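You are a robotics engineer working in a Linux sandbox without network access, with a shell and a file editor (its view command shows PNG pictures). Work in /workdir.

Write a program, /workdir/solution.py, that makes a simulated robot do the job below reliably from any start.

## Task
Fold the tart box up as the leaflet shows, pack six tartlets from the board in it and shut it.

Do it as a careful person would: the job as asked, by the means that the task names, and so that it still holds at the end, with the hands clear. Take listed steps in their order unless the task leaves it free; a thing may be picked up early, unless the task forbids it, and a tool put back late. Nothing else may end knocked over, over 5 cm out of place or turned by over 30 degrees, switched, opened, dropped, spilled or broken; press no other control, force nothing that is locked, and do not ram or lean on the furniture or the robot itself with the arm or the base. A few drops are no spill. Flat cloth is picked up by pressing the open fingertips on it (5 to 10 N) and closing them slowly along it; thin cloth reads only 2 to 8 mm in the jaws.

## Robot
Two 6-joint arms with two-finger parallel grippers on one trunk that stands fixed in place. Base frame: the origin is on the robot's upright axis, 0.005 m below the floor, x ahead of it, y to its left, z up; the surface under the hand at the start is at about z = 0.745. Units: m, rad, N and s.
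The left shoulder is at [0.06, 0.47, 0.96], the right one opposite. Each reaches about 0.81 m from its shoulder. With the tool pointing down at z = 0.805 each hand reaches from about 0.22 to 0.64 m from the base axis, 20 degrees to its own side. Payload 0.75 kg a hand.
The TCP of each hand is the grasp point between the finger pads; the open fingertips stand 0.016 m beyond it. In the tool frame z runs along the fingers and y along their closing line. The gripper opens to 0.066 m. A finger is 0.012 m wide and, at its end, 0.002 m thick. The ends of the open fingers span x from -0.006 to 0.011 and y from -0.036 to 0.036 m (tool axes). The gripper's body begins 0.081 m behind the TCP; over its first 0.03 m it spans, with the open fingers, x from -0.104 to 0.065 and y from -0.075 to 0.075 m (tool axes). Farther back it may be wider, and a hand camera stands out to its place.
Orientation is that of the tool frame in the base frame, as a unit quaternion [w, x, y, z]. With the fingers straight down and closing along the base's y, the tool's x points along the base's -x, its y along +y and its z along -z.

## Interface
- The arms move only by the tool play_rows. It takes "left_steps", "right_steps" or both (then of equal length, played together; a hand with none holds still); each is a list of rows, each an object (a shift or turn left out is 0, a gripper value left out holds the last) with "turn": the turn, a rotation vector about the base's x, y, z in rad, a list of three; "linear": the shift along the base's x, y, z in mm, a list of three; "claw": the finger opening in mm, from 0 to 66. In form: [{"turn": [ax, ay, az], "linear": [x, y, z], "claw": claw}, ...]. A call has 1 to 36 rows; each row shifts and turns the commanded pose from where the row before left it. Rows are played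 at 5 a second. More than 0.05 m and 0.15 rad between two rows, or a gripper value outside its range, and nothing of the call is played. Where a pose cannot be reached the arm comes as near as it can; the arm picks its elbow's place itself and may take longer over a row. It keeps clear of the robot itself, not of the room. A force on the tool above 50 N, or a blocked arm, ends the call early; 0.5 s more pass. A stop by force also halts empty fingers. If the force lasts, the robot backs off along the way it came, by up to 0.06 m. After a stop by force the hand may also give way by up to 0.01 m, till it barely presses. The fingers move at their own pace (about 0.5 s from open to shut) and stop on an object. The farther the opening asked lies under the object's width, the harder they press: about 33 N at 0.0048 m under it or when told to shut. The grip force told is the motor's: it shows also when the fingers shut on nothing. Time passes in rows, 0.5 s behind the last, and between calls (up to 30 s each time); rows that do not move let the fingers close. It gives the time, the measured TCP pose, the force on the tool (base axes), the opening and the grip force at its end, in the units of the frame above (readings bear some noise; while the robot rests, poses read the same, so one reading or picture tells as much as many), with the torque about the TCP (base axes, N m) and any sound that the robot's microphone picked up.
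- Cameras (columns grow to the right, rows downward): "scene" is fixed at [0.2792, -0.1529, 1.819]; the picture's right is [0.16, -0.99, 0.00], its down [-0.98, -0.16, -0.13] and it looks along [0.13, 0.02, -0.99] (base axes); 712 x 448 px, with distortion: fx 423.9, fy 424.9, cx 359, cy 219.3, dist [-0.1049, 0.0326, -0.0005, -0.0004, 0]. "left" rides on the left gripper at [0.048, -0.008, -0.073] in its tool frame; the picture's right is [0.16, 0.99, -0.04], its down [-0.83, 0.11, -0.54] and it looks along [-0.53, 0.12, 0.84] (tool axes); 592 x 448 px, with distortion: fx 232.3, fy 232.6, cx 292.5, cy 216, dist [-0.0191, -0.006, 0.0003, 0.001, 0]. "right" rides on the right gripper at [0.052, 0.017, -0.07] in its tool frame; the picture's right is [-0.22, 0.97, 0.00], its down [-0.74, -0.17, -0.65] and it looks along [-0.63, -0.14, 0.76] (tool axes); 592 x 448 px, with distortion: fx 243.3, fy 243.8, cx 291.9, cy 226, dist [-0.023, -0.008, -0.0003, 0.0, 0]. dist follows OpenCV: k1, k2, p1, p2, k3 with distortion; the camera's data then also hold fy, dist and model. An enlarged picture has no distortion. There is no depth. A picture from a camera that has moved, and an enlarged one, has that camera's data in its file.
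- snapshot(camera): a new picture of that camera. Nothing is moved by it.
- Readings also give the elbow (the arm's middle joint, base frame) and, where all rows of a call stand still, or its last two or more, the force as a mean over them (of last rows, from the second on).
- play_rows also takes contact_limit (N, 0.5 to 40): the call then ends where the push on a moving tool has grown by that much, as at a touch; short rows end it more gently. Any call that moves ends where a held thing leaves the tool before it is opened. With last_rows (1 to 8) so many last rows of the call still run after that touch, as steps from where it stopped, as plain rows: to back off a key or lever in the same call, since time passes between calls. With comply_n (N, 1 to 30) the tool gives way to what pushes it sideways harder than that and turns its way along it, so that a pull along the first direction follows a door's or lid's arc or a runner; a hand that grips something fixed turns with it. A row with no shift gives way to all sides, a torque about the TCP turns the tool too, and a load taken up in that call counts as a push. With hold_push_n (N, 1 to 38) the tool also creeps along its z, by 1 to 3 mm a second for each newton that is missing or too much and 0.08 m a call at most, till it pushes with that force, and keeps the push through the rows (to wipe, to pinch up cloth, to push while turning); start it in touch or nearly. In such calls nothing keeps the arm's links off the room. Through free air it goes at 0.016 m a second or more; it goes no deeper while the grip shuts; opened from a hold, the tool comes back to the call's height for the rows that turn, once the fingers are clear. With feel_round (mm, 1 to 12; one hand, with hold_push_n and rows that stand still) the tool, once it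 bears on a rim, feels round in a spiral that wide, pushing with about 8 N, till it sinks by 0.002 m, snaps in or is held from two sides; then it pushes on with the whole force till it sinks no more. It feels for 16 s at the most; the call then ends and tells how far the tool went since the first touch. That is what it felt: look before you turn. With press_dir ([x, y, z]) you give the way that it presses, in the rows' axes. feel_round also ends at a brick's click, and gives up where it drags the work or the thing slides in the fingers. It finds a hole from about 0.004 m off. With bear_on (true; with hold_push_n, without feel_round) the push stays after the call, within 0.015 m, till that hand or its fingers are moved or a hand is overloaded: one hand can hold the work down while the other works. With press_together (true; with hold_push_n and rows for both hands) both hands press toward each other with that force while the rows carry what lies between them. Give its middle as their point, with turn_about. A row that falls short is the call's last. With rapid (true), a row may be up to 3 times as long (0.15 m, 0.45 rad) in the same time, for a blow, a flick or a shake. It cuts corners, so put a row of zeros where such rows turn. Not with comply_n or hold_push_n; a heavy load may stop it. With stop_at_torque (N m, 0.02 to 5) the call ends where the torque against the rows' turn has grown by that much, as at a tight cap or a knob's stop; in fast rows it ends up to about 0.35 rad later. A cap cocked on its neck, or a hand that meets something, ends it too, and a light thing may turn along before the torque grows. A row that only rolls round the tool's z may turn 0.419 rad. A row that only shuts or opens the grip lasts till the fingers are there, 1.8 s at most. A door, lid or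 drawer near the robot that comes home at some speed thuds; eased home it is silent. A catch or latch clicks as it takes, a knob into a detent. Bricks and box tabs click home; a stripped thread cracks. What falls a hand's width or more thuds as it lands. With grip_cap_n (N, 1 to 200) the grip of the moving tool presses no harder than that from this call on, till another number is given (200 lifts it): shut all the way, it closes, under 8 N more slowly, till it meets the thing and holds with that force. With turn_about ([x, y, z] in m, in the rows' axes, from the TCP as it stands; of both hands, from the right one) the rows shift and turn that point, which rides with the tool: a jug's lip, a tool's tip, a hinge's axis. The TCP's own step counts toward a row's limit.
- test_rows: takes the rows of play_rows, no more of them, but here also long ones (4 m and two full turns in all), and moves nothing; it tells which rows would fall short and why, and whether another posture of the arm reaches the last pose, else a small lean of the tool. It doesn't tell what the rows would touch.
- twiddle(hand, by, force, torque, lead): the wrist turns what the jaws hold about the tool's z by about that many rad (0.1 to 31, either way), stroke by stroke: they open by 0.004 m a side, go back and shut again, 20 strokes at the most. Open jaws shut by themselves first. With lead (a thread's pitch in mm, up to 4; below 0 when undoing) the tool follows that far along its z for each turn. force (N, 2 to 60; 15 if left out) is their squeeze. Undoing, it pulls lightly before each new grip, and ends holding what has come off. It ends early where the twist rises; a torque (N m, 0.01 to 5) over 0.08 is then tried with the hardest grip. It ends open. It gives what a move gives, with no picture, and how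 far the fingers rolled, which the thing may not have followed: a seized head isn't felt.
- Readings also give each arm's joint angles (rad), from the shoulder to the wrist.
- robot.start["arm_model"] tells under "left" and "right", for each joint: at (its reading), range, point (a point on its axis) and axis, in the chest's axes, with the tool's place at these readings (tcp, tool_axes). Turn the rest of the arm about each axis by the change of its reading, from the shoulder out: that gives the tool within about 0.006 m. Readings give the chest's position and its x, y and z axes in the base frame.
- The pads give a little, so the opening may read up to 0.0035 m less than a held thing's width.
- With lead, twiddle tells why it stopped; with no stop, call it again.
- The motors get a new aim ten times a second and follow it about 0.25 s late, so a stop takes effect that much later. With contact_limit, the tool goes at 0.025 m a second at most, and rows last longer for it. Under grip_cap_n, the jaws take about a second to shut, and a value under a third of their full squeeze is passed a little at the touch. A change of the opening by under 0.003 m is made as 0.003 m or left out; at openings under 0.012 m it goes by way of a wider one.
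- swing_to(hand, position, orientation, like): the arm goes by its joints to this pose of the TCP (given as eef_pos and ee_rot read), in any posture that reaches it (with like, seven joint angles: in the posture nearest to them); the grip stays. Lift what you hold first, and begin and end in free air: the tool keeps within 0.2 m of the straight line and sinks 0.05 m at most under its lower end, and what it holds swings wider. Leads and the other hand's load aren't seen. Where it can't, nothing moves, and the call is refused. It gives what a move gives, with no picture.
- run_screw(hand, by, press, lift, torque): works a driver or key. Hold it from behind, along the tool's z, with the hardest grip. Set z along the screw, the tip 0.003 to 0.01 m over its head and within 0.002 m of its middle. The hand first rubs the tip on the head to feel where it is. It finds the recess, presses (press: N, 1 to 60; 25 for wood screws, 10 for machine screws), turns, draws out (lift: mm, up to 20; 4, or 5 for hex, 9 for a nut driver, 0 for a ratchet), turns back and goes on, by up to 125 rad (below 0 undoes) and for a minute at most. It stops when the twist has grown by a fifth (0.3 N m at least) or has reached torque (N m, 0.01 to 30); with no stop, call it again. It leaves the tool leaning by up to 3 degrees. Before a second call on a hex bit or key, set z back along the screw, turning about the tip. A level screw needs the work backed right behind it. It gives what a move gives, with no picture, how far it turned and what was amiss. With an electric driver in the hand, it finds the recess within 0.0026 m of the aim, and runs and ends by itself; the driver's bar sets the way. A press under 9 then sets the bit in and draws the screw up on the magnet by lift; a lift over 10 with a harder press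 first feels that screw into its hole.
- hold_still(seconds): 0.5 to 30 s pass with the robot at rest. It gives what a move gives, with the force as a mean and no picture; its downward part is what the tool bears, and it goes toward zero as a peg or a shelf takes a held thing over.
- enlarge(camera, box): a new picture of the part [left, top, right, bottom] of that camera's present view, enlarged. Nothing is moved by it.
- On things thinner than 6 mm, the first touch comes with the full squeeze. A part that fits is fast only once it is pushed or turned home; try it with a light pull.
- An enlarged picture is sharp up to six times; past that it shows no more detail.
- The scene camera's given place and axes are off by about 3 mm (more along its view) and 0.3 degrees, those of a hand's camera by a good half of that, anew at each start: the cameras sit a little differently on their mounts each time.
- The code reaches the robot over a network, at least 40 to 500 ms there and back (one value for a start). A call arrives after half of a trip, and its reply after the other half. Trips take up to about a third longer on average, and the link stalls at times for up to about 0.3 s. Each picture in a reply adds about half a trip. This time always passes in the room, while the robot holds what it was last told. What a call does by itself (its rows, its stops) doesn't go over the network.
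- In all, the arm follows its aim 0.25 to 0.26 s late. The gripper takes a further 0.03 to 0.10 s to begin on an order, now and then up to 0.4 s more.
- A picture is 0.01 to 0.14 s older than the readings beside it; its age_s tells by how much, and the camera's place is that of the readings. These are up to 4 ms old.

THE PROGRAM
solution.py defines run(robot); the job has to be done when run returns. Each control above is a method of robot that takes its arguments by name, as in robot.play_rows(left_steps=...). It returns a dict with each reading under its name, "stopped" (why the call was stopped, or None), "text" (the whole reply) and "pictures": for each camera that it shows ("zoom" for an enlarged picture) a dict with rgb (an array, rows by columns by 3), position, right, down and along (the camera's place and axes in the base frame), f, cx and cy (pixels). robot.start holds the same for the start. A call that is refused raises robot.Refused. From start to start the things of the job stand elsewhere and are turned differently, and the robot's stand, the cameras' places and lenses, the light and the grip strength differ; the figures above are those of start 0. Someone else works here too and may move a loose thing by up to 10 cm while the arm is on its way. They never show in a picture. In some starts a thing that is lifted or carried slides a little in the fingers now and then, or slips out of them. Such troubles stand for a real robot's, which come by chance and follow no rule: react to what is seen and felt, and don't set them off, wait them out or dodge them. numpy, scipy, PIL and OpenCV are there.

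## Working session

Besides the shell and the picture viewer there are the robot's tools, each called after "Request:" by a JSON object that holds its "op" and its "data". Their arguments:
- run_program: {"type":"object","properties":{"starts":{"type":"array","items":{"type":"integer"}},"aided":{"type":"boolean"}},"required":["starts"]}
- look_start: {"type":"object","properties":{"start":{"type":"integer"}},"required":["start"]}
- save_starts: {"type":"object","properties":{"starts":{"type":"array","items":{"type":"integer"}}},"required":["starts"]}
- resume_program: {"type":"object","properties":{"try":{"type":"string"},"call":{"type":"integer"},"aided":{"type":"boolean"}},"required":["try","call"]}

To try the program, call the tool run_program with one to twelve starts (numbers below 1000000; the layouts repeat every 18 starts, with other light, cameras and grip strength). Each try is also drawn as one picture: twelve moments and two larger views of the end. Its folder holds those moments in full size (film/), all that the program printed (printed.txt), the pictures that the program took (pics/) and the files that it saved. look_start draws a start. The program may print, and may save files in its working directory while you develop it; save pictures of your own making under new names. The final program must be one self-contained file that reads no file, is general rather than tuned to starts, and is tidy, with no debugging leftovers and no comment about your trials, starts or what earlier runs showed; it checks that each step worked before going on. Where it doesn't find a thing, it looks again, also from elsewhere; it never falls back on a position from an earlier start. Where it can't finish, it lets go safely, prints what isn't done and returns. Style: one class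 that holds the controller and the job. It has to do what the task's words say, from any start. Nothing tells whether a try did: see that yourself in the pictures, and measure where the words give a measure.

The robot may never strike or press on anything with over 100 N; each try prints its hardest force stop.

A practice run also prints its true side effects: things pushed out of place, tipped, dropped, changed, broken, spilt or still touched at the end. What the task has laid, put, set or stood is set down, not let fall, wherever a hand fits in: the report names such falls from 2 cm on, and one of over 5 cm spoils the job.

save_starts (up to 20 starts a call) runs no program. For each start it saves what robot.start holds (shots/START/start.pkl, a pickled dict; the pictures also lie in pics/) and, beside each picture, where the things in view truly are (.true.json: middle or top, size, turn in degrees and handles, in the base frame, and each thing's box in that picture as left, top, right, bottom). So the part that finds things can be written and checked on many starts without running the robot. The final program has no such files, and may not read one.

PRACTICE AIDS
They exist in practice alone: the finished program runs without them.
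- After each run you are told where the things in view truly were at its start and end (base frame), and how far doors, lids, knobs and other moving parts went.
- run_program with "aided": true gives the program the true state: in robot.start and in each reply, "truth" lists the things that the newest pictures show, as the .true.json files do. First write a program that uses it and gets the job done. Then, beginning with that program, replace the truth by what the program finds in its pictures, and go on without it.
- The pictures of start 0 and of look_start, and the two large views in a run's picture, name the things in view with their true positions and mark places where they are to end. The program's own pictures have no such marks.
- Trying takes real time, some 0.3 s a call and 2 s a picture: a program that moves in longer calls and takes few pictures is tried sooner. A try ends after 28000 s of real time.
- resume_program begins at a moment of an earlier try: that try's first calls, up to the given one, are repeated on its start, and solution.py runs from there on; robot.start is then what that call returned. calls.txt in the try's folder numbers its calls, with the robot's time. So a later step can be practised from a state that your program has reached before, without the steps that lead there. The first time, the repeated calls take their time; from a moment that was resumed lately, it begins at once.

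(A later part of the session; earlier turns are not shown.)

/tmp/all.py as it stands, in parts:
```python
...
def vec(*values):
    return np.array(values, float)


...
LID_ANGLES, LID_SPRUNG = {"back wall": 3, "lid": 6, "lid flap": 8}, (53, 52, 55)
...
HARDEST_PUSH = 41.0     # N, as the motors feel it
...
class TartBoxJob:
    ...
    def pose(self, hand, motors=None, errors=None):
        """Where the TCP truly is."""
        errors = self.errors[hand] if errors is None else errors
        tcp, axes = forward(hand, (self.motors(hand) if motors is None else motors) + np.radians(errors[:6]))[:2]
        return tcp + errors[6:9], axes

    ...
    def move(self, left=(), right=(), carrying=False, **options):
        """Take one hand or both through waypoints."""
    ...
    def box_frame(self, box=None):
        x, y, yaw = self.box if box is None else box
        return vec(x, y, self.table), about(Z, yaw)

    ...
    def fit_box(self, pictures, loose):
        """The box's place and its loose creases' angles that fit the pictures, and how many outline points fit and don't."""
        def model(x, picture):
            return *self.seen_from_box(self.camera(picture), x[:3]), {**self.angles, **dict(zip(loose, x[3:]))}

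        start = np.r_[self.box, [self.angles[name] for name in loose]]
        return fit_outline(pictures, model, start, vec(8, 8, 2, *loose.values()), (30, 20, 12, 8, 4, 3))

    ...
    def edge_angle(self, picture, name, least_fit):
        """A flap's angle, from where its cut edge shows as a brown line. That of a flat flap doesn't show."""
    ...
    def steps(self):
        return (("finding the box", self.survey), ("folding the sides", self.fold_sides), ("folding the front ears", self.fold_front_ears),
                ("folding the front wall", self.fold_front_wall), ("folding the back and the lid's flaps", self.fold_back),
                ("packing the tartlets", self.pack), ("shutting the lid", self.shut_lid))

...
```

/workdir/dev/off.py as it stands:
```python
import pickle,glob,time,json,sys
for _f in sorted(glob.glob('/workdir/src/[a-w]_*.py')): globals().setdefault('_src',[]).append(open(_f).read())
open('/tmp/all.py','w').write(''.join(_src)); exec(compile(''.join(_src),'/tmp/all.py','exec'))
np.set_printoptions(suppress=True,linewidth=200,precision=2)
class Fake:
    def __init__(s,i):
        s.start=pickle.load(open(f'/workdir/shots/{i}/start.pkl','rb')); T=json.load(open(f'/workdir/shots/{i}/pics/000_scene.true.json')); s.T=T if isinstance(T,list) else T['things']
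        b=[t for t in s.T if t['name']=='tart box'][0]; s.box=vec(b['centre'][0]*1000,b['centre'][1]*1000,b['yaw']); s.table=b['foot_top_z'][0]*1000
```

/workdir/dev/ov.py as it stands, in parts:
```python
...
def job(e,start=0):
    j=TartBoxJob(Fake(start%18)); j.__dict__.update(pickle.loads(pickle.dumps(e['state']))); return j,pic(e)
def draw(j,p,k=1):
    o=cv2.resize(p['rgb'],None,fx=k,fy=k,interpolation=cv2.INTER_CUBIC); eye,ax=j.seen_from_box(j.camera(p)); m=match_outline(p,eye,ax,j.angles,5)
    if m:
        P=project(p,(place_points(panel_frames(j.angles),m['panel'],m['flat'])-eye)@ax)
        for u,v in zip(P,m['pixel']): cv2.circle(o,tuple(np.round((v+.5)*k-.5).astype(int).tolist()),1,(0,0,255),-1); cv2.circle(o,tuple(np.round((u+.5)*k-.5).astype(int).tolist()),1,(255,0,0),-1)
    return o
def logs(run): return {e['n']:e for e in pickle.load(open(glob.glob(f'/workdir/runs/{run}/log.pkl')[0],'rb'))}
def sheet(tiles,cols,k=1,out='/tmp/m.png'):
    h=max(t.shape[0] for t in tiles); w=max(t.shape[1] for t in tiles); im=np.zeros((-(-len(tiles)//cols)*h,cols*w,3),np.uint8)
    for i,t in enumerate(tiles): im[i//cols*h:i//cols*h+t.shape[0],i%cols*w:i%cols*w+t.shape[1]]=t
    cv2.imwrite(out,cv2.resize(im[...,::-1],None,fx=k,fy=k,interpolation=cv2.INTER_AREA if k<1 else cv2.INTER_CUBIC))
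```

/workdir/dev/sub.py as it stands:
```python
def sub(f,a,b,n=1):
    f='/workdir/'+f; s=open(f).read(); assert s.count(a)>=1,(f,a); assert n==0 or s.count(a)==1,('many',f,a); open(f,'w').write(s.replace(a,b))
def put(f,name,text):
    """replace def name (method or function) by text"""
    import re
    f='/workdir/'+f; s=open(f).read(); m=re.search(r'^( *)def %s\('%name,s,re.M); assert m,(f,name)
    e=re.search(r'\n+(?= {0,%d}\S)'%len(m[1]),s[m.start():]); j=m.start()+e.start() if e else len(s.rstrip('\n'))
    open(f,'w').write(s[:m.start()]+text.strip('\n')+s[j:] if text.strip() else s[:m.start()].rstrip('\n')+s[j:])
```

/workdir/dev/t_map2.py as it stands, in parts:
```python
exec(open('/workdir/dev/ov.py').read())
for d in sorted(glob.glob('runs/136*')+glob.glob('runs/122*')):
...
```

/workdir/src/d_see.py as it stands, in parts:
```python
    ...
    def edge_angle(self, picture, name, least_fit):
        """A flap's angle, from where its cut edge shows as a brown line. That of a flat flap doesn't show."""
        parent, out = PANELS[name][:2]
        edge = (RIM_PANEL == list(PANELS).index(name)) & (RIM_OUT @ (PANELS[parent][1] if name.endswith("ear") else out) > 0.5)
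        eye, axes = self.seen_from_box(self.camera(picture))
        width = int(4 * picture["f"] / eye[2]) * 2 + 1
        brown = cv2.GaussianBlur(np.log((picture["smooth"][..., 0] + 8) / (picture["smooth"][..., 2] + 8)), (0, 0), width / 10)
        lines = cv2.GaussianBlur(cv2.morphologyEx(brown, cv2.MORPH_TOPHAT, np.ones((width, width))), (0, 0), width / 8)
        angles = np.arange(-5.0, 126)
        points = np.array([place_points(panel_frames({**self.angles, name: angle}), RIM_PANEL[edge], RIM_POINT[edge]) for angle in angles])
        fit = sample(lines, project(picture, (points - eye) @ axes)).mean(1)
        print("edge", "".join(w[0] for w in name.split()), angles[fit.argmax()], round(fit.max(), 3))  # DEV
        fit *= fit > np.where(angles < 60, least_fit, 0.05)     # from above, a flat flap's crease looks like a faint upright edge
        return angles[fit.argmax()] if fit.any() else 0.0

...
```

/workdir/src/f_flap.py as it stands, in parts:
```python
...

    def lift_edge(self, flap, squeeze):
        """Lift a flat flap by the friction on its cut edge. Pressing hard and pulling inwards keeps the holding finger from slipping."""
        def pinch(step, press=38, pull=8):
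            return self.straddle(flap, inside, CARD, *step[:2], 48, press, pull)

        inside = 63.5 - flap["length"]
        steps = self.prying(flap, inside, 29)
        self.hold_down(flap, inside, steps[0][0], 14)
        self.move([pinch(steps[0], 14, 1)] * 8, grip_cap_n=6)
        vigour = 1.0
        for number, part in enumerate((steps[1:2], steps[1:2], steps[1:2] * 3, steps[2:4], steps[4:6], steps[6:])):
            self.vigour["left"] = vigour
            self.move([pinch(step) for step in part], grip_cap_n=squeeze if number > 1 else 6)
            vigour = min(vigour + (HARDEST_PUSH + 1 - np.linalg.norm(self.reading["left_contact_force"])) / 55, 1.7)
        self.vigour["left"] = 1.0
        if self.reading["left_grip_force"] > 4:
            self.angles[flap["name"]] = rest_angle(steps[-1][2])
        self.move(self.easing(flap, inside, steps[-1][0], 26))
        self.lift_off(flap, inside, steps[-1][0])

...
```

```bash
cd /workdir && for r in 207 213 220 225; do echo $r; grep -B6 "passed its limit" runs/138_start$r/out.txt | grep -v "^Trouble" | sed 's/ lift_edge/ LE/' | cut -c1-130; done
```

```text
207
edge ls 32.0 0.002
192 LE: L(-80.8 -1.6 3.4)(-143.9 -1.4 0.8) F(-3 1 16) g61.2/6 
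193 LE: L(-81.0 -1.3 2.9)(-144.1 -1.2 2.3) F(-6 3 30) g61.1/5 ls=3
194 LE: L(-80.8 -1.2 2.6)(-143.9 -1.0 2.4) F(-9 1 39) g61.1/5 
195 LE: L(-82.2 -1.2 2.7)(-143.7 -1.1 2.6) F(-10 0 37) g59.5/17 
196 LE: L(-83.1 -1.3 3.0)(-143.5 -1.0 7.1) F(-10 3 40) g58.6/17 ls=8
  !! ['stopped in row 2 (left hand): the force on the tool passed its limit at 62 N (the readings are from after the stop); the co
199 LE: L(-89.0 -2.4 3.6)(-143.1 -1.9 12.7) F(0 0 4) g52.9/0 box=(1 -1 -0) rs=74 ls=0
--
231 LE: L(-80.4 0.1 3.2)(-144.1 0.4 0.2) F(-6 5 24) g61.7/5 
232 LE: L(-80.5 0.1 2.9)(-144.1 0.4 2.6) F(-9 4 35) g61.6/4 ls=3
233 LE: L(-80.6 0.1 2.9)(-144.0 0.4 2.6) F(-10 4 39) g61.4/4 
234 LE: L(-80.9 0.2 2.9)(-143.7 0.5 2.6) F(-9 4 40) g60.8/17 
235 LE: L(-80.8 0.1 2.9)(-143.0 0.3 7.2) F(-10 5 39) g60.4/18 ls=9
236 LE: L(-86.0 -0.2 2.9)(-142.3 0.3 11.9) F(-12 7 43) g55.0/16 ls=14
  !! ['stopped in row 1 (left hand): the force on the tool passed its limit at 65 N (the readings are from after the stop); the co
239 LE: L(-87.5 -1.3 3.7)(-141.0 -0.5 12.5) F(-2 2 2) g52.3/0 rs=74 ls=1
213
236 LE: L(-68.3 229.3 1.9)(-130.8 228.9 0.2) F(-6 0 15) g60.5/7 box=0
237 LE: L(-68.2 229.4 1.8)(-130.4 229.0 1.9) F(-11 2 26) g60.2/7 llw=2
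238 LE: L(-68.2 229.4 1.8)(-130.4 229.0 1.9) F(-11 2 31) g60.2/8 llw=3
239 LE: L(-68.1 229.5 1.7)(-130.3 229.1 1.8) F(-13 3 35) g60.2/15 
240 LE: L(-68.0 229.6 2.1)(-129.9 229.1 6.2) F(-14 2 41) g60.0/15 llw=8
241 LE: L(-67.9 229.4 1.7)(-128.9 229.1 9.6) F(-14 2 38) g59.5/16 box=(2 -0 0) llw=14
  !! ['stopped in row 11 (left hand): the force on the tool passed its limit at 58 N (the readings are from after the stop); the c
244 LE: L(-68.1 229.1 3.2)(-120.0 228.6 28.6) F(1 -1 1) g55.8/0 llw=16
220
124 LE: L(-73.3 -1.6 3.0)(-135.4 -1.2 11.8) F(-11 3 41) g60.7/15 box=(7 -2 -0) ls=14
125 LE: L(-72.9 -1.8 3.1)(-126.9 -1.3 29.4) F(-12 2 45) g58.1/15 ls=37
126 LE: L(-77.3 0.1 3.3)(-137.0 -0.0 33.0) F(6 -4 16) g64.7/0 box=(3 1 1) ls=13
130 look (1 2 -0) ls~17 344/65 box=0
edge ls 80.0 0.004
134 pry: L(-75.8 -1.4 3.1)(-140.2 -1.0 0.3) F(-7 3 29) g62.5/10 ls=14
  !! ['stopped in row 20 (left hand): the force on the tool passed its limit at 50 N (the readings are from after the stop); the c
137 pry: L(-81.2 -0.9 6.8)(-113.6 -1.0 32.3) F(-3 2 0) g39.2/2 box=(17 2 1) ls=56
225
72 look (-1 1 0) rs~27 241/27 box=0
edge rs -4.0 0.026
76 LE: L(93.5 -0.9 2.8)(147.7 -0.8 -1.4) F(8 -2 9) g52.3/4 
77 LE: L(89.1 0.1 1.1)(140.4 0.2 -1.6) F(13 -7 28) g49.4/7 box=(-6 1 -0)
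78 LE: L(88.8 0.1 1.1)(139.9 0.2 -1.7) F(11 -6 29) g49.2/6 
79 LE: L(88.7 0.0 1.0)(139.6 0.2 -1.8) F(13 -6 35) g49.0/5 
  !! ['stopped in row 2 (left hand): the force on the tool passed its limit at 53 N (the readings are from after the stop); the co
82 LE: L(81.1 2.2 2.0)(131.3 2.7 2.3) F(-1 1 1) g48.2/0 box=(-13 1 -0)
```

```bash
cd /workdir && python3 - <<'E'
exec(open('dev/sub.py').read())
sub('src/f_flap.py','''        for number, part in enumerate((steps[1:2], steps[1:2], steps[1:2] * 3, steps[2:4], steps[4:6], steps[6:])):
            self.vigour["left"] = vigour
            self.move([pinch(step) for step in part], grip_cap_n=squeeze if number > 1 else 6)
            vigour = min(vigour + (HARDEST_PUSH + 1 - np.linalg.norm(self.reading["left_contact_force"])) / 55, 1.7)''','''        for number, part in enumerate([steps[1:2]] * 3 + [steps[1:2] * 3] + [[step] for step in steps[3:7]] + [steps[7:]]):
            self.vigour["left"] = vigour
            self.move([pinch(step) for step in part], grip_cap_n=squeeze if number > 2 else 6)
            vigour = min(vigour + (HARDEST_PUSH + 1 - np.linalg.norm(self.reading["left_contact_force"])) / 50, 2.2)''')
sub('src/d_see.py','angles = np.arange(-5.0, 126)','angles = np.arange(6.0, 126)')
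E
cat src/j_shut.py; awk '/== mark packed/{f=1} f' runs/138_start202/out.txt | cut -c1-150 | head -40
```

```text
    # ---- Shutting

    def lengthwise(self, hold, place, lean, gap=0.0, finger=0, push=(0, 0), speed=10):
        """The front (-1) or rear (1) fingertip at a place (y, z) over the box's middle line, the hand leaning backwards."""
        sense, aside = hold
        along = (-Y * sin(lean) - Z * cos(lean)) * cos(aside) + X * sin(aside)
        return dict(self.at(vec(0, *place), along, (Y * cos(lean) - Z * sin(lean)) * sense, gap, finger=finger * sense, speed=speed,
                            push=vec(0, *push)), hold=hold, lean=lean)

    def backing(self, hold):
        """The left hand's way from the lid to behind the back wall."""
        return [self.lengthwise(hold, (y, z), lean) for y, z, lean in ((10, 120, 45), (112, 75, 25), (106, 28, 10), (94, 28, 10))]

    def lower_lid(self):
        """The right hand holds the box while the left swings the back wall up and the lid over."""
        def pressing(hold, above, span=110, gap=0):
            return self.lengthwise(hold, on_lid(above, span), 45, gap, -1, -2 * vec(sin(above), cos(above)))

        def swing(hold):
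            under = (383, 60, 24), (343, 30, 24), (243, 50, 24), (223, 54, 36), (203, 58, 48), (183, 62, 60), (163, 60, 66), (135, 57, 66)
            over = (84, 75, 50), (76, 95, 30), (67, 110, 10), (58, 110, 0), (49, 110, 0), (28, 110, 0)
            return [self.lengthwise(hold, (y, z), 45, gap, 1) for y, z, gap in under] + [pressing(hold, *step) for step in over]

        grip = self.hold_box()
        self.look()
        way = self.best_ways(left=[swing(hold) + self.backing(hold) for hold in LID_HOLDS])[:-5]
        hold = way[0]["hold"]
        self.follow("left", way, within=3)
        self.release_box(grip)
        # A box that slides ahead under the finger leaves its back wall leaning; the finger then follows it.
        for above in (28, 22, 18):
            self.move([pressing(hold, above + 10), pressing(hold, above)])
            self.angles.update({"back wall": 90, "lid": 90 - above})
            self.look(LID_ANGLES)
            if self.angles["back wall"] > 86:
                break
        return hold

    def tuck_lid_flap(self, behind):
        """The right hand takes the lid over by its front crease and folds the flap in, while the left backs the box."""
        def cornering(hold, lean, place, push=0.0, depth=29):
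            """One fingertip on the flap, `depth` below the other one, which keeps the lid down."""
            return self.lengthwise(hold, place, lean, depth / sin(25 - lean) - 2, -1, (push, -2), speed=4)

        def right(*place, **more):
            return cornering(way[0]["hold"], way[0]["lean"], *place, **more)

        def left(push=0.0):
            return self.lengthwise(behind, (94, 28), 10, push=(-push, 0), speed=4)

        def tucked(span):
            steps = np.c_[np.linspace((flap, 0), (105, 6), 8), (35, 35, 32, 32, 32, 29, 29, 29)]
            self.move([left(push) for push in steps[:, 1]], [right(on_lid_flap(25, angle, span), *more) for angle, *more in steps])
            for push in (6, 8, 11, 15):
                self.move([left(push)] * 2, [right(on_lid_flap(25, 105, span), push)] * 2)
                short = self.lag("right")[1] - self.lag("left")[1]
                print("tuck", push, self.lag("right") - self.lag("left"))  # DEV
                if short < 2:
                    break
            if short < -6 - push:
                raise Trouble("the finger has lost the lid's flap")
            if short < 5:
                self.move(right=[right(on_lid_flap(above, 103, span), push - 1) for above in (21, 18, 15, 12)])
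            return short < 5 and self.lag("right")[2] > -6

        way = self.best_ways(right=[[cornering((sense, aside), lean, on_lid_flap(above, 62), depth=35) for above in (50, 40, 25, 12)]
                                    for sense in (1, -1) for aside in (0, 12, 24) for lean in (-32, -39, -45)])
        self.approach("right", [shifted(point, self.box_frame()[1] @ Y * -38, push=np.zeros(3)) for point in way])
        self.look({**LID_ANGLES, "lid flap": 15}, ["right"])
        flap = self.angles["lid flap"] + 5
        self.settle("right", [right(on_lid_flap(36, flap), depth=35)], 2.5)
        self.move(right=[right(on_lid_flap(above, flap), depth=35) for above in (30, 25)])
        self.move(self.backing(behind))
        for span in (25, 21, 28):
            if tucked(span):
                break
            self.move([left()], [right(on_lid_flap(above, angle), depth=35) for above, angle in ((25, 95), (27, flap), (30, flap - 8))])
        else:
            raise Trouble("the lid's flap won't go in behind the front wall")
        self.move([left(push) for push in (4, 2, 0)], [right((y, 57), push) for y, push in ((-76, 4), (-77, 2), (-78, 0))])
        self.angles.update({"lid": 79, "lid flap": 98})
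        self.look({**LID_ANGLES, "lid flap": 25})
        self.move([self.lengthwise(behind, place, lean) for place, lean in (((106, 30), 10), ((108, 72), 20), (on_lid(22, 105), 35), (on_lid(9, 105), 35))])
        self.move(right=[right((-86, 64)), dict(right((-125, 105)), speed=15)])

    def press_lid(self, behind):
        for above, push in (6, 3), (3, 3), (0, 3), (0, 5), (0, 7), (0, 10), (0, 14):
            self.move([self.lengthwise(behind, on_lid(above, 110), 35, push=(-push / 3, -push), speed=4)] * 2)
            ajar = self.tip_height("left") - on_lid(0, 110)[1]
            if not 0.5 < ajar < 18:
                break
        self.move([self.lengthwise(behind, on_lid(above, 110), 35, speed=4) for above in (0, 8)])

    def lid_is_shut(self):
        middle = self.box_frame()[0][None]
        self.angles.update(zip(LID_ANGLES, LID_SPRUNG))
        showing = self.find_tartlets(self.close_up(np.r_[middle, middle + Z * 130], 170), CARD, middle, 100)
        return len(showing) < 2 and self.still_folded(LID_ANGLES, LID_SPRUNG)

    def shut_lid(self):
        if self.angles["lid"] > 20 and self.lid_is_shut():
            way = self.best_ways(left=[[self.lengthwise(hold, on_lid(above, 105), 35) for above in (40, 18)] for hold in LID_HOLDS])
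            self.follow("left", way)
            behind = way[0]["hold"]
        else:
            self.look(dict.fromkeys(LID_ANGLES, 12))
            behind = self.lower_lid()
            self.tuck_lid_flap(behind)
        self.press_lid(behind)
        self.park(*HANDS)
        self.call("hold_still", seconds=5)
        if not self.lid_is_shut():
            raise Trouble("the lid springs open")
== mark packed 585 t=1400
586 look (0 0 -0) bw~24 l~2 lf~70 314/99 
590 look (-1 -1 0)  255/65 box=(1 2 1) bw=26
596 look (-0 -4 -0) bw~90 l~62 lf~65 130/52 lf=65 l=61 bw=91
600 look (-0 0 0) bw~92 l~60 lf~49 421/144 box=(2 2 1) bw=90
605 tucked: L(4.8 102.1 28.4) F(-4 14 3) g0.0/24 R(9.1 -71.0 102.7)(9.0 -49.9 124.2) F(-8 -20 7) g28.1/0 box=(9 4 2) lf=76 l=68 bw=84 rbe=90
606 tucked: L(4.9 102.1 28.4) F(-4 13 3) g0.0/25 R(9.2 -70.9 102.8)(9.2 -49.8 124.2) F(-8 -20 9) g28.1/0 box=(10 4 2)
tuck 6 [-4.1 11.6 -8.1]
607 tucked: L(4.9 102.2 28.3) F(-4 15 4) g0.0/25 R(9.2 -70.2 103.9)(9.3 -49.1 125.3) F(-7 -21 9) g28.1/0 lbe=89
tuck 8 [-4.1 11.  -9.3]
608 tucked: L(5.0 102.2 28.4) F(-3 17 3) g0.0/24 R(9.3 -67.4 107.9)(9.4 -46.5 129.6) F(-6 -20 8) g28.1/0 lf=78 l=67 rbe=89
tuck 11 [ -4.2   8.4 -13.3]
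609 tucked: L(5.2 102.3 28.3) F(-0 19 2) g0.0/24 R(9.7 -66.1 109.4)(9.9 -45.3 131.2) F(1 -15 12) g28.1/0 lf=79 l=66 bw=83
tuck 15 [ -4.4   7.3 -14.9]
611 tucked: L(-2.3 85.3 29.2) F(-2 2 1) g0.0/25 R(-12.3 -58.8 97.3)(-12.7 -37.0 119.2) F(-7 -9 1) g28.9/0 box=(1 -23 1) lf=65 l=46 bw=76
612 tucked: L(-2.3 85.3 29.2) F(-3 2 1) g0.0/25 R(-12.4 -58.7 97.4)(-12.8 -36.9 119.3) F(-6 -9 2) g28.9/0 
tuck 6 [ 10.1 -17.    1.7]
Trouble shutting the lid: the finger has lost the lid's flap
618 look (-0 -37 0) bw~50 l~36 lf~65 262/120 box=0 rs=89 l=38 bw=48
622 look (1 -1 -0)  219/96 box=(1 2 1) bw=49
628 look (-0 -2 -0) bw~89 l~63 lf~63 108/69 box=(2 3 1) l=63 bw=91
632 look (-0 1 -0) bw~91 l~61 lf~47 378/158 box=(2 2 1) bw=90
639 tucked: L(4.8 101.7 28.1) F(-1 12 1) g0.0/26 R(12.6 -72.3 105.5)(12.6 -51.4 126.6) F(-7 -21 9) g27.7/0 box=(11 3 3) lf=76 l=67 bw=83
640 tucked: L(5.0 101.9 28.1) F(-2 14 2) g0.0/25 R(12.8 -71.9 105.5)(12.8 -51.1 126.7) F(-6 -19 10) g27.7/0 
tuck 6 [ -7.5  12.5 -11. ]
641 tucked: L(5.0 102.2 28.1) F(-3 16 2) g0.0/26 R(12.7 -70.1 107.1)(12.8 -49.6 128.6) F(-3 -18 12) g27.7/0 lf=77 l=66
tuck 8 [ -7.5  11.3 -12.6]
642 tucked: L(5.1 102.1 28.1) F(-1 19 2) g0.0/26 R(13.0 -69.8 107.3)(13.0 -49.3 128.8) F(-1 -18 11) g27.7/0 
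tuck 11 [ -7.6  10.9 -12.8]
643 tucked: L(5.2 102.2 28.1) F(-5 21 2) g0.0/25 R(13.9 -68.6 109.2)(14.0 -48.2 130.7) F(-4 -20 10) g27.7/0 box=(12 3 3) lf=80
tuck 15 [ -8.3   9.9 -14.7]
645 tucked: L(-1.9 85.4 29.2) F(-2 2 1) g0.0/26 R(-11.6 -57.8 98.9)(-11.9 -36.0 120.8) F(-5 -8 2) g28.9/0 box=(1 -16 0) lf=65 l=43 bw=80
646 tucked: L(-1.9 85.4 29.2) F(-3 3 0) g0.0/25 R(-11.6 -57.7 98.8)(-11.9 -35.9 120.7) F(-6 -8 2) g28.9/0 
tuck 6 [  9.5 -18.    0.4]
Trouble shutting the lid: the finger has lost the lid's flap
652 look (-6 -34 -4) bw~54 l~33 lf~65 215/168 box=0 l=38 bw=50
656 look (2 -0 1)  122/105 box=(1 2 -0) bw=49
662 look (-0 -2 1) bw~90 l~62 lf~62 60/77 box=(2 4 -1) l=63 bw=90
666 look (-1 1 -1) bw~92 l~61 lf~43 327/183 box=(3 3 0)
672 tucked: L(7.2 103.5 28.8) F(-2 14 2) g0.0/26 R(12.5 -70.9 102.3)(12.5 -50.0 123.5) F(-5 -21 10) g27.7/0 box=(10 5 2) lf=76 l=68 bw=84
```

View /workdir/runs/138_start202/film.png

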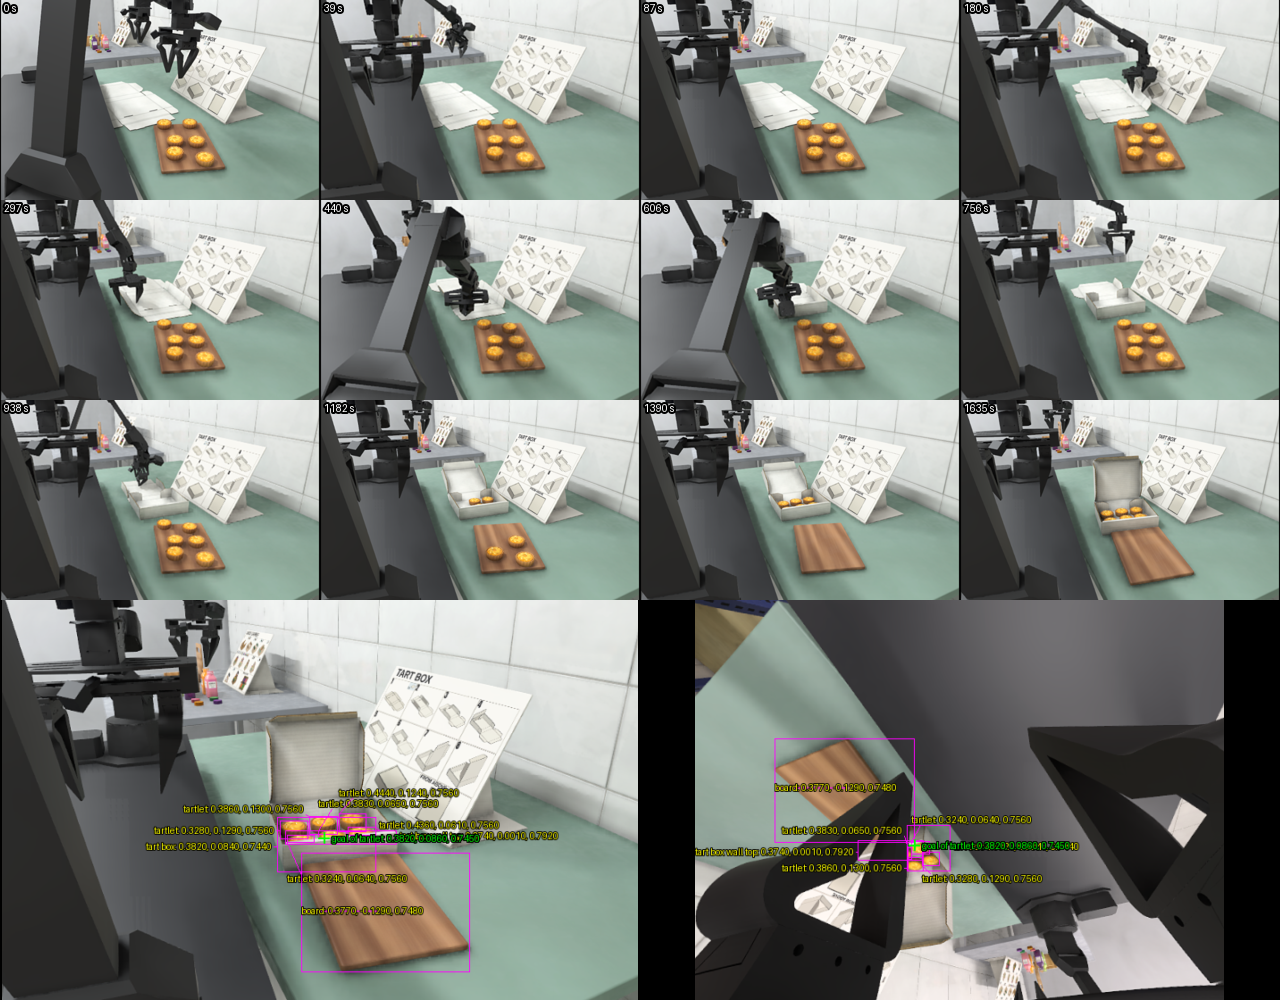

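```bash
cd /workdir && grep -n -A8 "^def on_lid" src/a_head.py; grep -n "lid flap\|\"lid\"" src/a_head.py; for d in runs/138* runs/136*; do echo ${d##*_start} $(awk '/== mark packed/{f=1} f' $d/out.txt | grep -m1 -B1 -A2 " tucked" | sed 's/ g[0-9./]*//g; s/L([^)]*) F([^)]*)//; s/ tucked://' | sed -n '1p;2p;4p' | cut -d' ' -f2- ); done | cut -c1-230
```

```text
132:def on_lid(above, span):
133-    """A fingertip's y and z on the lid, `span` from its crease, when it is `above` degrees from shut."""
134-    return vec(86.5, 49.4) + span * vec(-cos(above), sin(above)) + 2.6 * vec(sin(above), cos(above))
135-
136-
137:def on_lid_flap(above, folded, span=25):
138-    return on_lid(above, 162.7) - on_lid(above, 0) + on_lid(above - folded, span)
139-
140-
141-def panel_frames(angles):
142-    """For each panel, the turn and shift that take it from the flat blank to the box with these crease angles."""
143-    frames = {"base": (np.eye(3), np.zeros(3))}
144-    for name, (parent, out, crease, _) in list(PANELS.items())[1:]:
145-        axes, shift = frames[parent]
105:    "lid": ("back wall", Y, 134.3, strip(92.7, 134.3, 92.7, 297)),
106:    "lid flap": ("lid", Y, 297, strip(87.6, 297, 75.3, 336)),
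115:            ("lid wing", "lid", X * _sign, 92.7, [(92.7, 138), (107, 146.7), (115, 155), (123.3, 167.5), (131.3, 183.5),
118:LID_ANGLES, LID_SPRUNG = {"back wall": 3, "lid": 6, "lid flap": 8}, (53, 52, 55)
202 look (-0 0 0) bw~92 l~60 lf~49 421/144 box=(2 2 1) bw=90 R(9.1 -71.0 102.7)(9.0 -49.9 124.2) F(-8 -20 7) box=(9 4 2) lf=76 l=68 bw=84 rbe=90 6 [-4.1 11.6 -8.1]
207
213 look (-0 -0 0) bw~93 l~58 lf~68 408/62 box=(2 0 -0) bw=90 R(-1.8 -63.4 97.0)(-1.9 -43.4 117.3) F(-5 -7 4) box=(2 -2 -0) l=62 lf=117 6 [ 2.4 -8.5 -1.6]
214 look (1 -1 -0) bw~94 l~59 lf~69 315/135 bw=90 R(-0.5 -65.0 96.5)(-0.6 -43.0 118.7) F(-5 -9 2) lf=114 6 [ 2.3 -4.8 -2.6]
217 look (-0 -0 -0) bw~94 l~59 lf~75 370/103 box=(2 1 0) bw=90 R(-2.1 -63.7 96.2)(-2.4 -41.8 118.3) F(-4 -6 3) box=(1 -2 0) lf=114 l=61 rbe=90 6 [ 1.7 -7.6 -1.5]
220 look (0 -0 -0) bw~91 l~59 lf~60 378/124 rs=89 R(-3.7 -62.5 96.9)(-3.7 -40.2 119.5) F(-4 -9 4) box=(-1 -4 -0) lf=117 l=60 rbe=90 lbe=90 6 [ 6.1 -9.7 -1.8]
222 look (0 -1 -0) bw~90 l~63 lf~52 400/62 box=(2 -0 1) R(2.6 -68.1 95.9)(2.7 -46.4 117.7) F(-6 -11 4) box=(3 -3 1) lf=113 l=64 6 [-1.5 -2.7 -2.8]
223 look (0 -0 -0) bw~90 l~60 lf~66 434/147 bw=90 R(-0.5 -64.2 95.9)(-0.6 -42.1 118.1) F(-5 -7 3) lf=114 l=62 rbe=90 6 [ 1.5 -6.6 0.1]
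224 look (0 0 0) bw~91 l~62 lf~64 334/121 R(0.9 -60.0 101.3)(1.0 -44.4 117.2) F(-4 -8 4) box=(2 -3 1) lbe=90 l=62 lf=126 6 [-0.8 -9.1 -3.1]
225 look (0 -1 -0) bw~94 l~58 lf~73 371/120 box=0 R(-1.6 -63.0 96.7)(-1.8 -42.4 117.7) F(-4 -8 4) box=(1 -3 0) rbe=90 lbe=90 lf=118 6 [ 3.5 -9.6 -2.2]
226
227 look (0 0 -0) bw~90 l~64 lf~76 345/239 box=(-2 -0 -0) R(1.7 -66.8 97.7)(1.7 -45.0 119.9) F(-3 -9 2) box=0 rbe=90 lf=106 l=61 6 [-0.6 -3.7 -2.9]
207
208 look (1 -1 -0) bw~90 l~63 lf~62 394/181 l=61 R(-0.8 -63.8 96.6)(-0.9 -43.0 117.7) F(-5 -9 3) box=(-1 -2 0) lbe=90 lf=116 6 [ 3.1 -6.9 -1.5]
212 look (1 -0 0) bw~92 l~59 lf~69 377/83 box=0 bw=90 R(-0.6 -62.8 96.8)(-0.6 -41.3 118.6) F(-3 -7 3) box=(1 -4 0) lf=119 rbe=90 6 [ 1.7 -9.6 -1.3]
213 look (0 -0 0) bw~93 l~58 lf~69 398/64 R(-0.8 -62.5 95.4)(-0.9 -40.8 117.3) F(-4 -6 2) lbe=90 l=62 lf=116 6 [ 1.9 -7.7 -0.1]
214
215 look (0 -1 -0) bw~90 l~63 lf~67 337/79 R(-2.6 -64.4 95.8)(-2.8 -42.3 118.1) F(-5 -8 3) lf=110 l=61 rbe=90 6 [ 2.9 -4.4 -0.9]
216 look (0 -1 0) bw~90 l~61 lf~61 416/42 R(0.8 -60.9 99.6)(0.8 -45.1 115.6) F(-4 -7 4) box=(1 -3 1) lf=127 l=62 6 [ 0.9 -9.4 -1.6]
217
218 look (0 -0 0) bw~93 l~59 lf~68 326/100 R(0.1 -64.2 96.0)(-0.2 -42.2 118.4) F(-4 -6 3) lf=110 6 [-0. -8.2 -1.8]
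219 look (0 -1 -0) bw~94 l~59 lf~69 450/149 R(-1.8 -60.8 96.3)(-1.9 -41.0 116.5) F(-1 -4 2) box=(0 -2 -1) lbe=90 l=62 lf=118 rbe=90 6 [ 2.4 -8.9 1.1]
220
221 look (0 -0 -0) bw~91 l~64 lf~63 334/93 R(0.3 -63.3 97.3)(0.4 -43.2 117.7) F(-2 -7 3) box=(0 -3 0) rbe=90 lf=118 l=61 6 [-1.7 -5.7 -2. ]
```

```bash
cd /workdir && cat > dev/t_lf.py <<'E'
exec(open('/workdir/dev/ov.py').read())
import builtins
def print(*a): pass
tiles=[]
for d in sorted(glob.glob('runs/138*')+glob.glob('runs/136*')):
    L=logs(d[5:]); es=[e for e in L.values() if e['look'] and e['look'][1][1:]==(['right'],) and 'lid flap' in e['look'][1][0]]
    if not es: continue
    (j,ps),(_,ph)=job(es[0]),job(es[1]); T=es[1]['state']['T']
    loose={**LID_ANGLES,'lid flap':15}; x,g,b=j.fit_box([ps,ph],loose); before=j.angles['lid flap']
    j.box=x[:3]; j.angles.update(zip(loose,x[3:]))
    builtins.print(d[5:],'true',T['lid flap']['now'],'before',round(before),'fit',x[3:].round(),'edge',j.edge_angle(ph,'lid flap',0.013))
    if d[-3:] in('202','222'): tiles+=[draw(j,ph),draw(j,ps)[:448,:592]]
sheet(tiles,2)
E
python3 dev/t_lf.py
```

```text
136_start208 true 63.6 before 57 fit [90. 63. 62.] edge 51.0
136_start212 true 66.6 before 68 fit [92. 59. 69.] edge 58.0
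136_start213 true 66.2 before 97 fit [93. 58. 69.] edge 33.0
136_start215 true 66.3 before 66 fit [90. 63. 67.] edge 48.0
136_start216 true 62.3 before 55 fit [90. 61. 61.] edge 0.0
136_start218 true 64.8 before 65 fit [93. 59. 68.] edge 58.0
136_start219 true 64.1 before 65 fit [94. 59. 69.] edge 59.0
136_start221 true 62.4 before 63 fit [91. 64. 63.] edge 45.0
138_start202 true 65.1 before 65 fit [92. 60. 49.] edge 0.0
138_start213 true 65.5 before 66 fit [93. 58. 68.] edge 34.0
138_start214 true 62.9 before 62 fit [94. 59. 69.] edge 25.0
138_start217 true 69.9 before 71 fit [94. 59. 75.] edge 59.0
138_start220 true 64.5 before 57 fit [91. 59. 60.] edge 0.0
138_start222 true 51.8 before 53 fit [90. 63. 52.] edge 0.0
138_start223 true 64.9 before 64 fit [90. 60. 66.] edge 55.0
138_start224 true 63.5 before 53 fit [91. 62. 64.] edge 51.0
138_start225 true 68.0 before 67 fit [94. 58. 73.] edge 29.0
138_start227 true 67.0 before 65 fit [90. 64. 76.] edge 21.0
```

View /tmp/m.png

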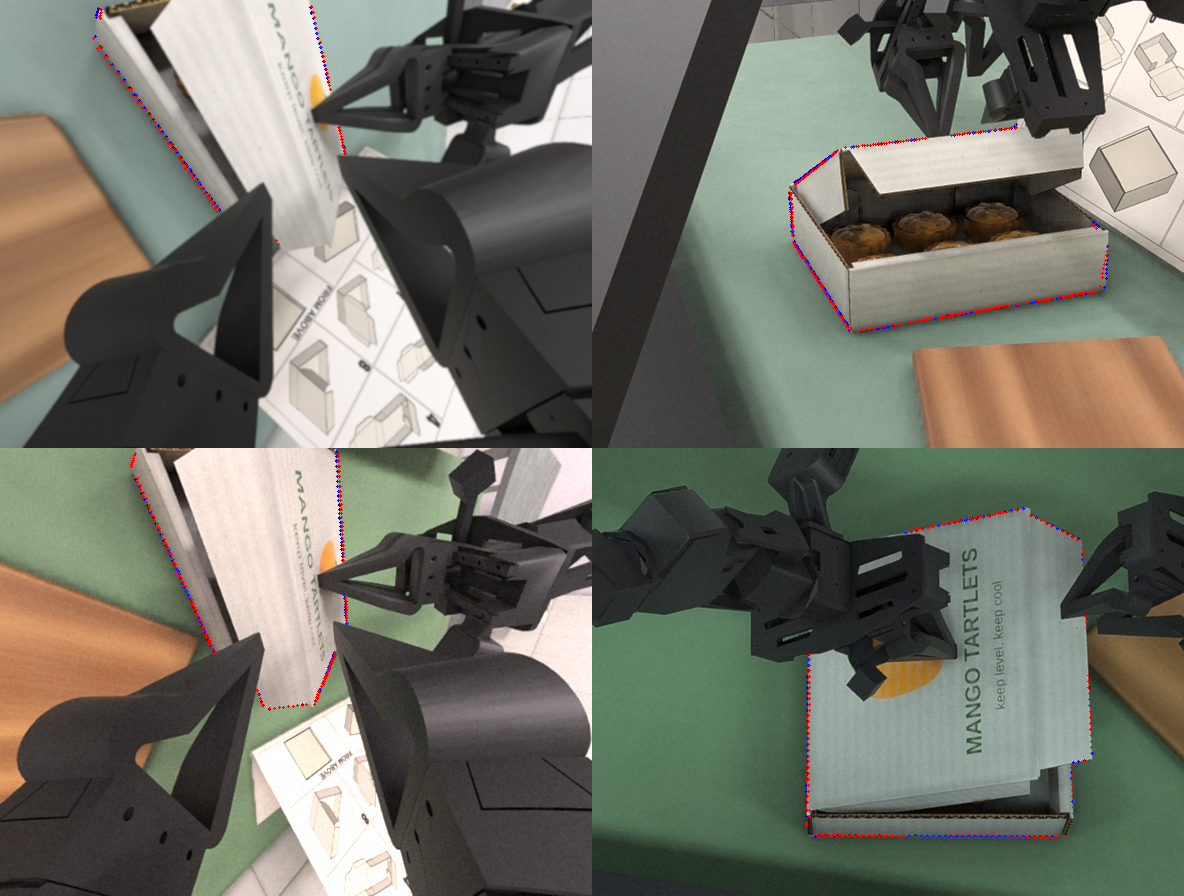

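```bash
cd /workdir && python3 - <<'E'
exec(open('dev/sub.py').read())
sub('src/j_shut.py','''flap = self.angles["lid flap"] + 5''','''flap = np.clip(self.angles["lid flap"] + 5, 63, 77)''')
E
awk '/== mark packed/{f=1} f' runs/138_start223/out.txt | cut -c1-150 | tail -n +8; echo; awk '/== mark sides/{f=1} f' runs/138_start226/out.txt | cut -c1-170 | head -34
```

```text
tuck 6 [ 1.5 -6.6  0.1]
557 tucked: R(-1.4 -73.5 58.9)(-1.3 -51.1 81.2) F(1 -3 4) g29.6/4 box=(-1 -2 -0) lf=113 l=76
559 look (-1 -5 0) bw~90 l~79 lf~98 203/85 box=0 lf=111 l=77
  !! ['stopped in row 7 (right hand): the held thing left the tool; the commanded pose is now the measured one']
565 press_lid: L(1.0 -23.1 63.6) F(-4 6 3) g0.0/21 box=(-2 -12 -1) lf=62 l=83 bw=89
566 press_lid: L(1.1 -24.5 60.2) F(-3 5 3) g0.0/21 lf=55 l=84 bw=90
567 press_lid: L(1.3 -26.1 56.4) F(-3 7 7) g0.0/21 lf=41 l=86 bw=91
568 press_lid: L(1.6 -26.6 55.7) F(-2 5 6) g0.0/21 box=(-1 -13 -1) lf=38 bw=90
569 press_lid: L(1.7 -27.1 55.1) F(1 1 8) g0.0/21 lf=35 bw=91
570 press_lid: L(1.5 -27.1 54.2) F(0 3 9) g0.0/20 lf=28 l=87 bw=90
571 press_lid: L(1.6 -27.2 52.7) F(-0 3 14) g0.0/20 lf=15 l=88
572 press_lid: L(0.8 -23.5 66.5) F(6 -6 -3) g0.0/21 box=(-2 -13 -1) lf=38 l=82 bw=88
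Trouble shutting the lid: the lid springs open
581 look (-3 -14 0) bw~51 l~54 lf~33 335/54 box=(1 2 -1)
585 look (1 -0 0)  291/62 box=(0 2 -0) lbe=88 l=52 bw=52
592 look (-1 1 0) bw~84 l~70 lf~39 193/52 box=0 llw=93 l=69 rlw=92 bw=84
594 look (-0 3 -0) bw~90 l~70 lf~34 164/63 box=(1 -3 -0) l=74 bw=85
598 look (1 -4 -0) bw~85 l~75 lf~38 475/89 box=0
602 tucked: L(-0.9 93.5 28.4) F(-3 10 2) g0.0/23 R(-1.2 -66.0 95.4)(-1.3 -43.6 117.8) F(-4 -8 3) g29.6/1 box=(0 -4 0) lbe=89 lf=107 l=68 bw=84 rbe=89
603 tucked: L(-0.9 93.5 28.4) F(-3 11 0) g0.0/23 R(-1.2 -65.5 95.7)(-1.3 -43.3 117.8) F(-4 -6 3) g29.3/1 lf=108
tuck 6 [ 0.3 -3.1 -1.4]
604 tucked: R(-1.7 -75.2 57.3)(-1.8 -53.6 78.9) F(-1 -5 4) g28.5/3 lf=107 l=82 bw=86
606 look (-0 -5 1) bw~86 l~85 lf~98 205/54 box=0 lbe=90 lf=95 l=83 bw=87
609 press_lid: L(-2.1 -22.0 59.1) F(-5 8 3) g0.0/23 lf=90 l=88
610 press_lid: L(-2.0 -23.2 53.4) F(-4 8 3) g0.0/22 lf=88 l=91
611 press_lid: L(-2.3 -24.2 48.9) F(-3 5 3) g0.0/23 lf=86 l=93
612 press_lid: L(-4.2 -24.3 64.2) F(5 -7 -4) g0.0/23 
fit (53, 52, 55) 157 216
fit [90, 90, 90] 210 94
== mark shut 616 t=1442
== mark end 616 t=1442

== mark sides 114 t=311
125 look (-6 -1 2) lfe~79 293/34 lfe=80 ls=73
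edge lfe 81.0 0.179
135 look (7 -1 -2) rfe~82 269/52 rfe=81
edge rfe 82.0 0.173
== mark ears 135 t=394
136 look (-0 0 -0)  275/54 
149 look (2 13 4)  147/96 ls=87
156 take_over_front_wall: L(52.8 -47.3 34.8)(52.9 -103.3 34.5) F(1 -1 2) g54.0/0 lfe=91 ls=72
157 take_over_front_wall: R(-94.4 -97.8 75.7)(-110.2 -63.3 93.4) F(2 11 -4) g39.9/0 lfe=80 ls=71
158 look (-5 1 -0)  88/78 box=(5 -1 1)
159 tuck_inner_wall: L(53.9 -63.2 5.9)(53.9 -88.3 5.8) F(-4 3 2) g23.1/0 box=(5 -0 1) rfe=85
160 tuck_inner_wall: L(54.4 -75.8 13.2)(54.4 -78.1 13.2) F(0 1 -4) g0.3/29 box=(7 3 1)tilt2 rfe=92 rs=71
161 press_tabs_home: L(51.4 -79.7 3.2)(51.4 -82.0 3.2) F(-3 2 10) g0.3/29 box=(6 1 1) rfe=91 rs=77
162 press_tabs_home: R(-67.6 -74.1 60.4)(-78.4 -41.8 84.7) F(1 2 3) g39.9/0 
163 press_tabs_home: R(-54.7 -81.1 43.9)(-64.6 -49.2 67.6) F(2 -3 9) g39.0/0 lfe=67 ls=89
164 press_tabs_home: R(-52.5 -82.4 42.2)(-62.3 -50.6 65.7) F(3 -1 18) g38.7/0 lfe=64 ls=92
165 press_tabs_home: R(-52.5 -82.4 42.3)(-62.1 -51.3 65.1) F(3 0 24) g37.8/0 
166 press_tabs_home: R(-52.5 -82.3 42.3)(-62.0 -51.7 64.7) F(2 -5 32) g37.2/0 
167 press_tabs_home: L(54.7 -66.3 14.4)(54.7 -104.3 14.4) F(-3 4 -0) g36.0/0 box=(5 1 1) rfe=81 rs=73
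168 press_tabs_home: R(-63.2 -80.9 51.4)(-73.3 -48.0 75.2) F(0 0 -3) g39.9/0 box=(2 -0 0) lfe=67 ls=74
169 press_tabs_home: L(52.5 -82.0 3.5)(52.5 -85.8 3.4) F(2 -4 11) g1.8/29 box=(3 -2 0) rfe=91 rs=83
170 press_tabs_home: R(-61.5 -77.0 59.9)(-71.7 -44.6 84.4) F(-0 1 3) g39.9/0 
171 press_tabs_home: R(-69.9 -71.8 64.1)(-80.8 -39.6 88.5) F(-1 -4 -2) g39.9/0 
172 press_tabs_home: R(-69.8 -71.7 64.1)(-80.9 -39.5 88.5) F(3 11 -2) g39.9/0 box=(2 -2 0)
173 press_tabs_home: R(-68.4 -73.1 61.9)(-79.2 -40.8 86.3) F(4 12 -2) g39.9/0 
174 press_tabs_home: R(-60.1 -79.2 42.3)(-70.3 -47.2 66.3) F(2 2 8) g39.3/0 lfe=59 ls=86
175 press_tabs_home: R(-56.8 -82.3 39.1)(-66.6 -50.7 62.2) F(4 0 16) g38.4/0 lfe=51 ls=92
176 press_tabs_home: R(-56.6 -82.2 39.0)(-66.2 -51.0 61.8) F(2 -4 25) g37.8/0 
177 press_tabs_home: R(-56.5 -82.1 39.1)(-66.1 -51.4 61.6) F(5 6 35) g37.2/0 ls=93
178 press_tabs_home: L(54.4 -65.6 12.5)(54.3 -103.6 12.4) F(-2 2 -1) g36.0/0 box=0 ls=92 rfe=81 rs=74
179 press_tabs_home: R(-62.3 -80.2 55.8)(-72.2 -47.4 80.0) F(0 1 -3) g39.9/0 box=(-1 -2 1) lfe=62 ls=74 fw=1
180 press_tabs_home: L(51.9 -80.8 3.1)(51.9 -84.6 3.1) F(2 -3 13) g1.8/29 rfe=92 rs=82
181 press_tabs_home: R(-60.5 -76.8 61.1)(-70.9 -44.5 85.6) F(1 1 3) g39.9/0 
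```

```bash
cd /workdir && cat > dev/t_sw.py <<'E'
exec(open('/workdir/dev/ov.py').read())
for d in sorted(glob.glob('runs/%s*'%sys.argv[1])):
    S=[s for s in pickle.load(open(d+'/servo.pkl','rb'))]; L=logs(d[5:])
    i=[k for k,s in enumerate(S) if s[1]=='roll_front_wall' and s[2]=='right']
    if not i: continue
    n=S[i[0]][0]; j,_=job([e for m,e in L.items() if m<n][-1]); c,B=j.box_frame(); o=''
    for s in (S[i[0]-1],S[i[0]],S[i[1]]):
        p,R=j.pose('right',s[4]); o+=' | '+' '.join(str(np.round((p+R@vec(3,k*21,16)-c)@B).astype(int)) for k in (-1,1))
    s=[s for s in S[:i[0]] if s[2]=='left'][-1]; p,R=j.pose('left',s[4])
    print(d[-3:],j.box.round(),'L',((p+R@vec(3,0,16)-c)@B).round(),o)
E
python3 dev/t_sw.py 138 | tr -s ' '; for d in runs/138* runs/136*; do echo -n "${d##*_start}: $(awk '/== mark packed/{f=1} f' $d/out.txt | grep -m1 -B1 "lf~9[0-9] .*\|l~7[6-9] lf~\|l~8. lf~" | grep -o ' l=[0-9]*\|R([^)]*)' | tr -d '\n') ; "; done
```

```text
202 [396. 316. 2.] L [-86. 44. 62.] | [ -67 -205 9] [ -74 -168 28] | [ -62 -180 7] [ -69 -143 25] | [-65 -56 61] [-83 -25 83]
207 [388. 284. 15.] L [-83. 76. 61.] | [ -61 -174 10] [ -66 -139 33] | [ -62 -172 12] [ -67 -136 34] | [-61 -55 55] [-77 -31 85]
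213 [397. 255. 1.] L [-88. 46. 62.] | [ -68 -206 10] [ -75 -167 25] | [ -62 -180 9] [ -69 -141 24] | [-67 -56 55] [-85 -22 72]
214 [398. 263. -1.] L [-88. 44. 59.] | [ -67 -204 10] [ -75 -166 26] | [ -60 -182 8] [ -67 -143 23] | [-64 -56 57] [-85 -24 74]
217 [396. 232. 0.] L [-87. 46. 62.] | [ -70 -205 9] [ -77 -167 24] | [ -63 -180 7] [ -69 -141 21] | [-66 -56 55] [-86 -23 71]
220 [376. 256. 0.] L [-85. 47. 62.] | [ -67 -204 9] [ -75 -166 25] | [ -61 -178 7] [ -67 -140 22] | [-66 -58 64] [-84 -24 82]
222 [399. 239. -1.] L [-86. 44. 61.] | [ -67 -205 10] [ -74 -169 29] | [ -61 -182 7] [ -68 -145 25] | [-67 -59 51] [-89 -29 72]
223 [408. 254. 1.] L [-87. 44. 61.] | [ -67 -205 10] [ -74 -167 25] | [ -62 -181 9] [ -69 -142 23] | [-70 -56 53] [-90 -23 68]
224 [391. 233. -2.] L [-89. 45. 62.] | [ -67 -205 10] [ -75 -167 26] | [ -62 -182 8] [ -69 -143 24] | [-67 -56 54] [-85 -22 72]
225 [392. 288. 18.] L [-88. 73. 60.] | [ -63 -177 11] [ -69 -142 33] | [ -63 -175 11] [ -69 -140 33] | [-62 -60 54] [-81 -35 82]
226 [401. 248. -2.] L [-87. 44. 63.] | [ -68 -205 11] [ -76 -167 27] | [ -63 -181 8] [ -70 -143 23] | [-73 -60 45] [-91 -27 62]
227 [380. 288. 0.] L [-86. 59. 59.] | [ -65 -190 10] [ -72 -153 29] | [ -63 -175 11] [ -71 -139 30] | [-64 -58 50] [-85 -29 72]
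202:  ; 207:  ; 213:  ; 214: R(-2.8 -75.2 56.6) l=78 l=79 ; 217: R(-2.3 -71.8 58.3) l=76 l=79 ; 220: R(-5.2 -72.6 57.9) l=77 l=79 ; 222: R(2.1 -74.6 59.8) l=77 l=78 ; 223: R(-1.4 -73.5 58.9) l=76 l=77 ; 224: R(-0.0 -73.6 58.8) l=77 l=80 ; 225: R(-3.1 -73.5 58.3) l=76 l=77 ; 226:  ; 227: R(-1.7 -73.3 59.1) l=76 l=78 ; 207:  ; 208: R(0.0 -76.2 57.5) l=77 l=78 ; 212: R(-2.3 -71.3 59.1) l=76 l=79 ; 213:  ; 214:  ; 215: R(-3.0 -70.8 59.1) l=76 l=80 ; 216: R(-1.4 -73.4 58.2) l=76 l=78 ; 217:  ; 218: R(-1.1 -73.5 58.5) l=77 l=78 ; 219: R(-2.1 -72.5 56.5) l=78 l=79 ; 220:  ; 221: R(-0.8 -75.7 55.6) l=78 l=79 ; 
```

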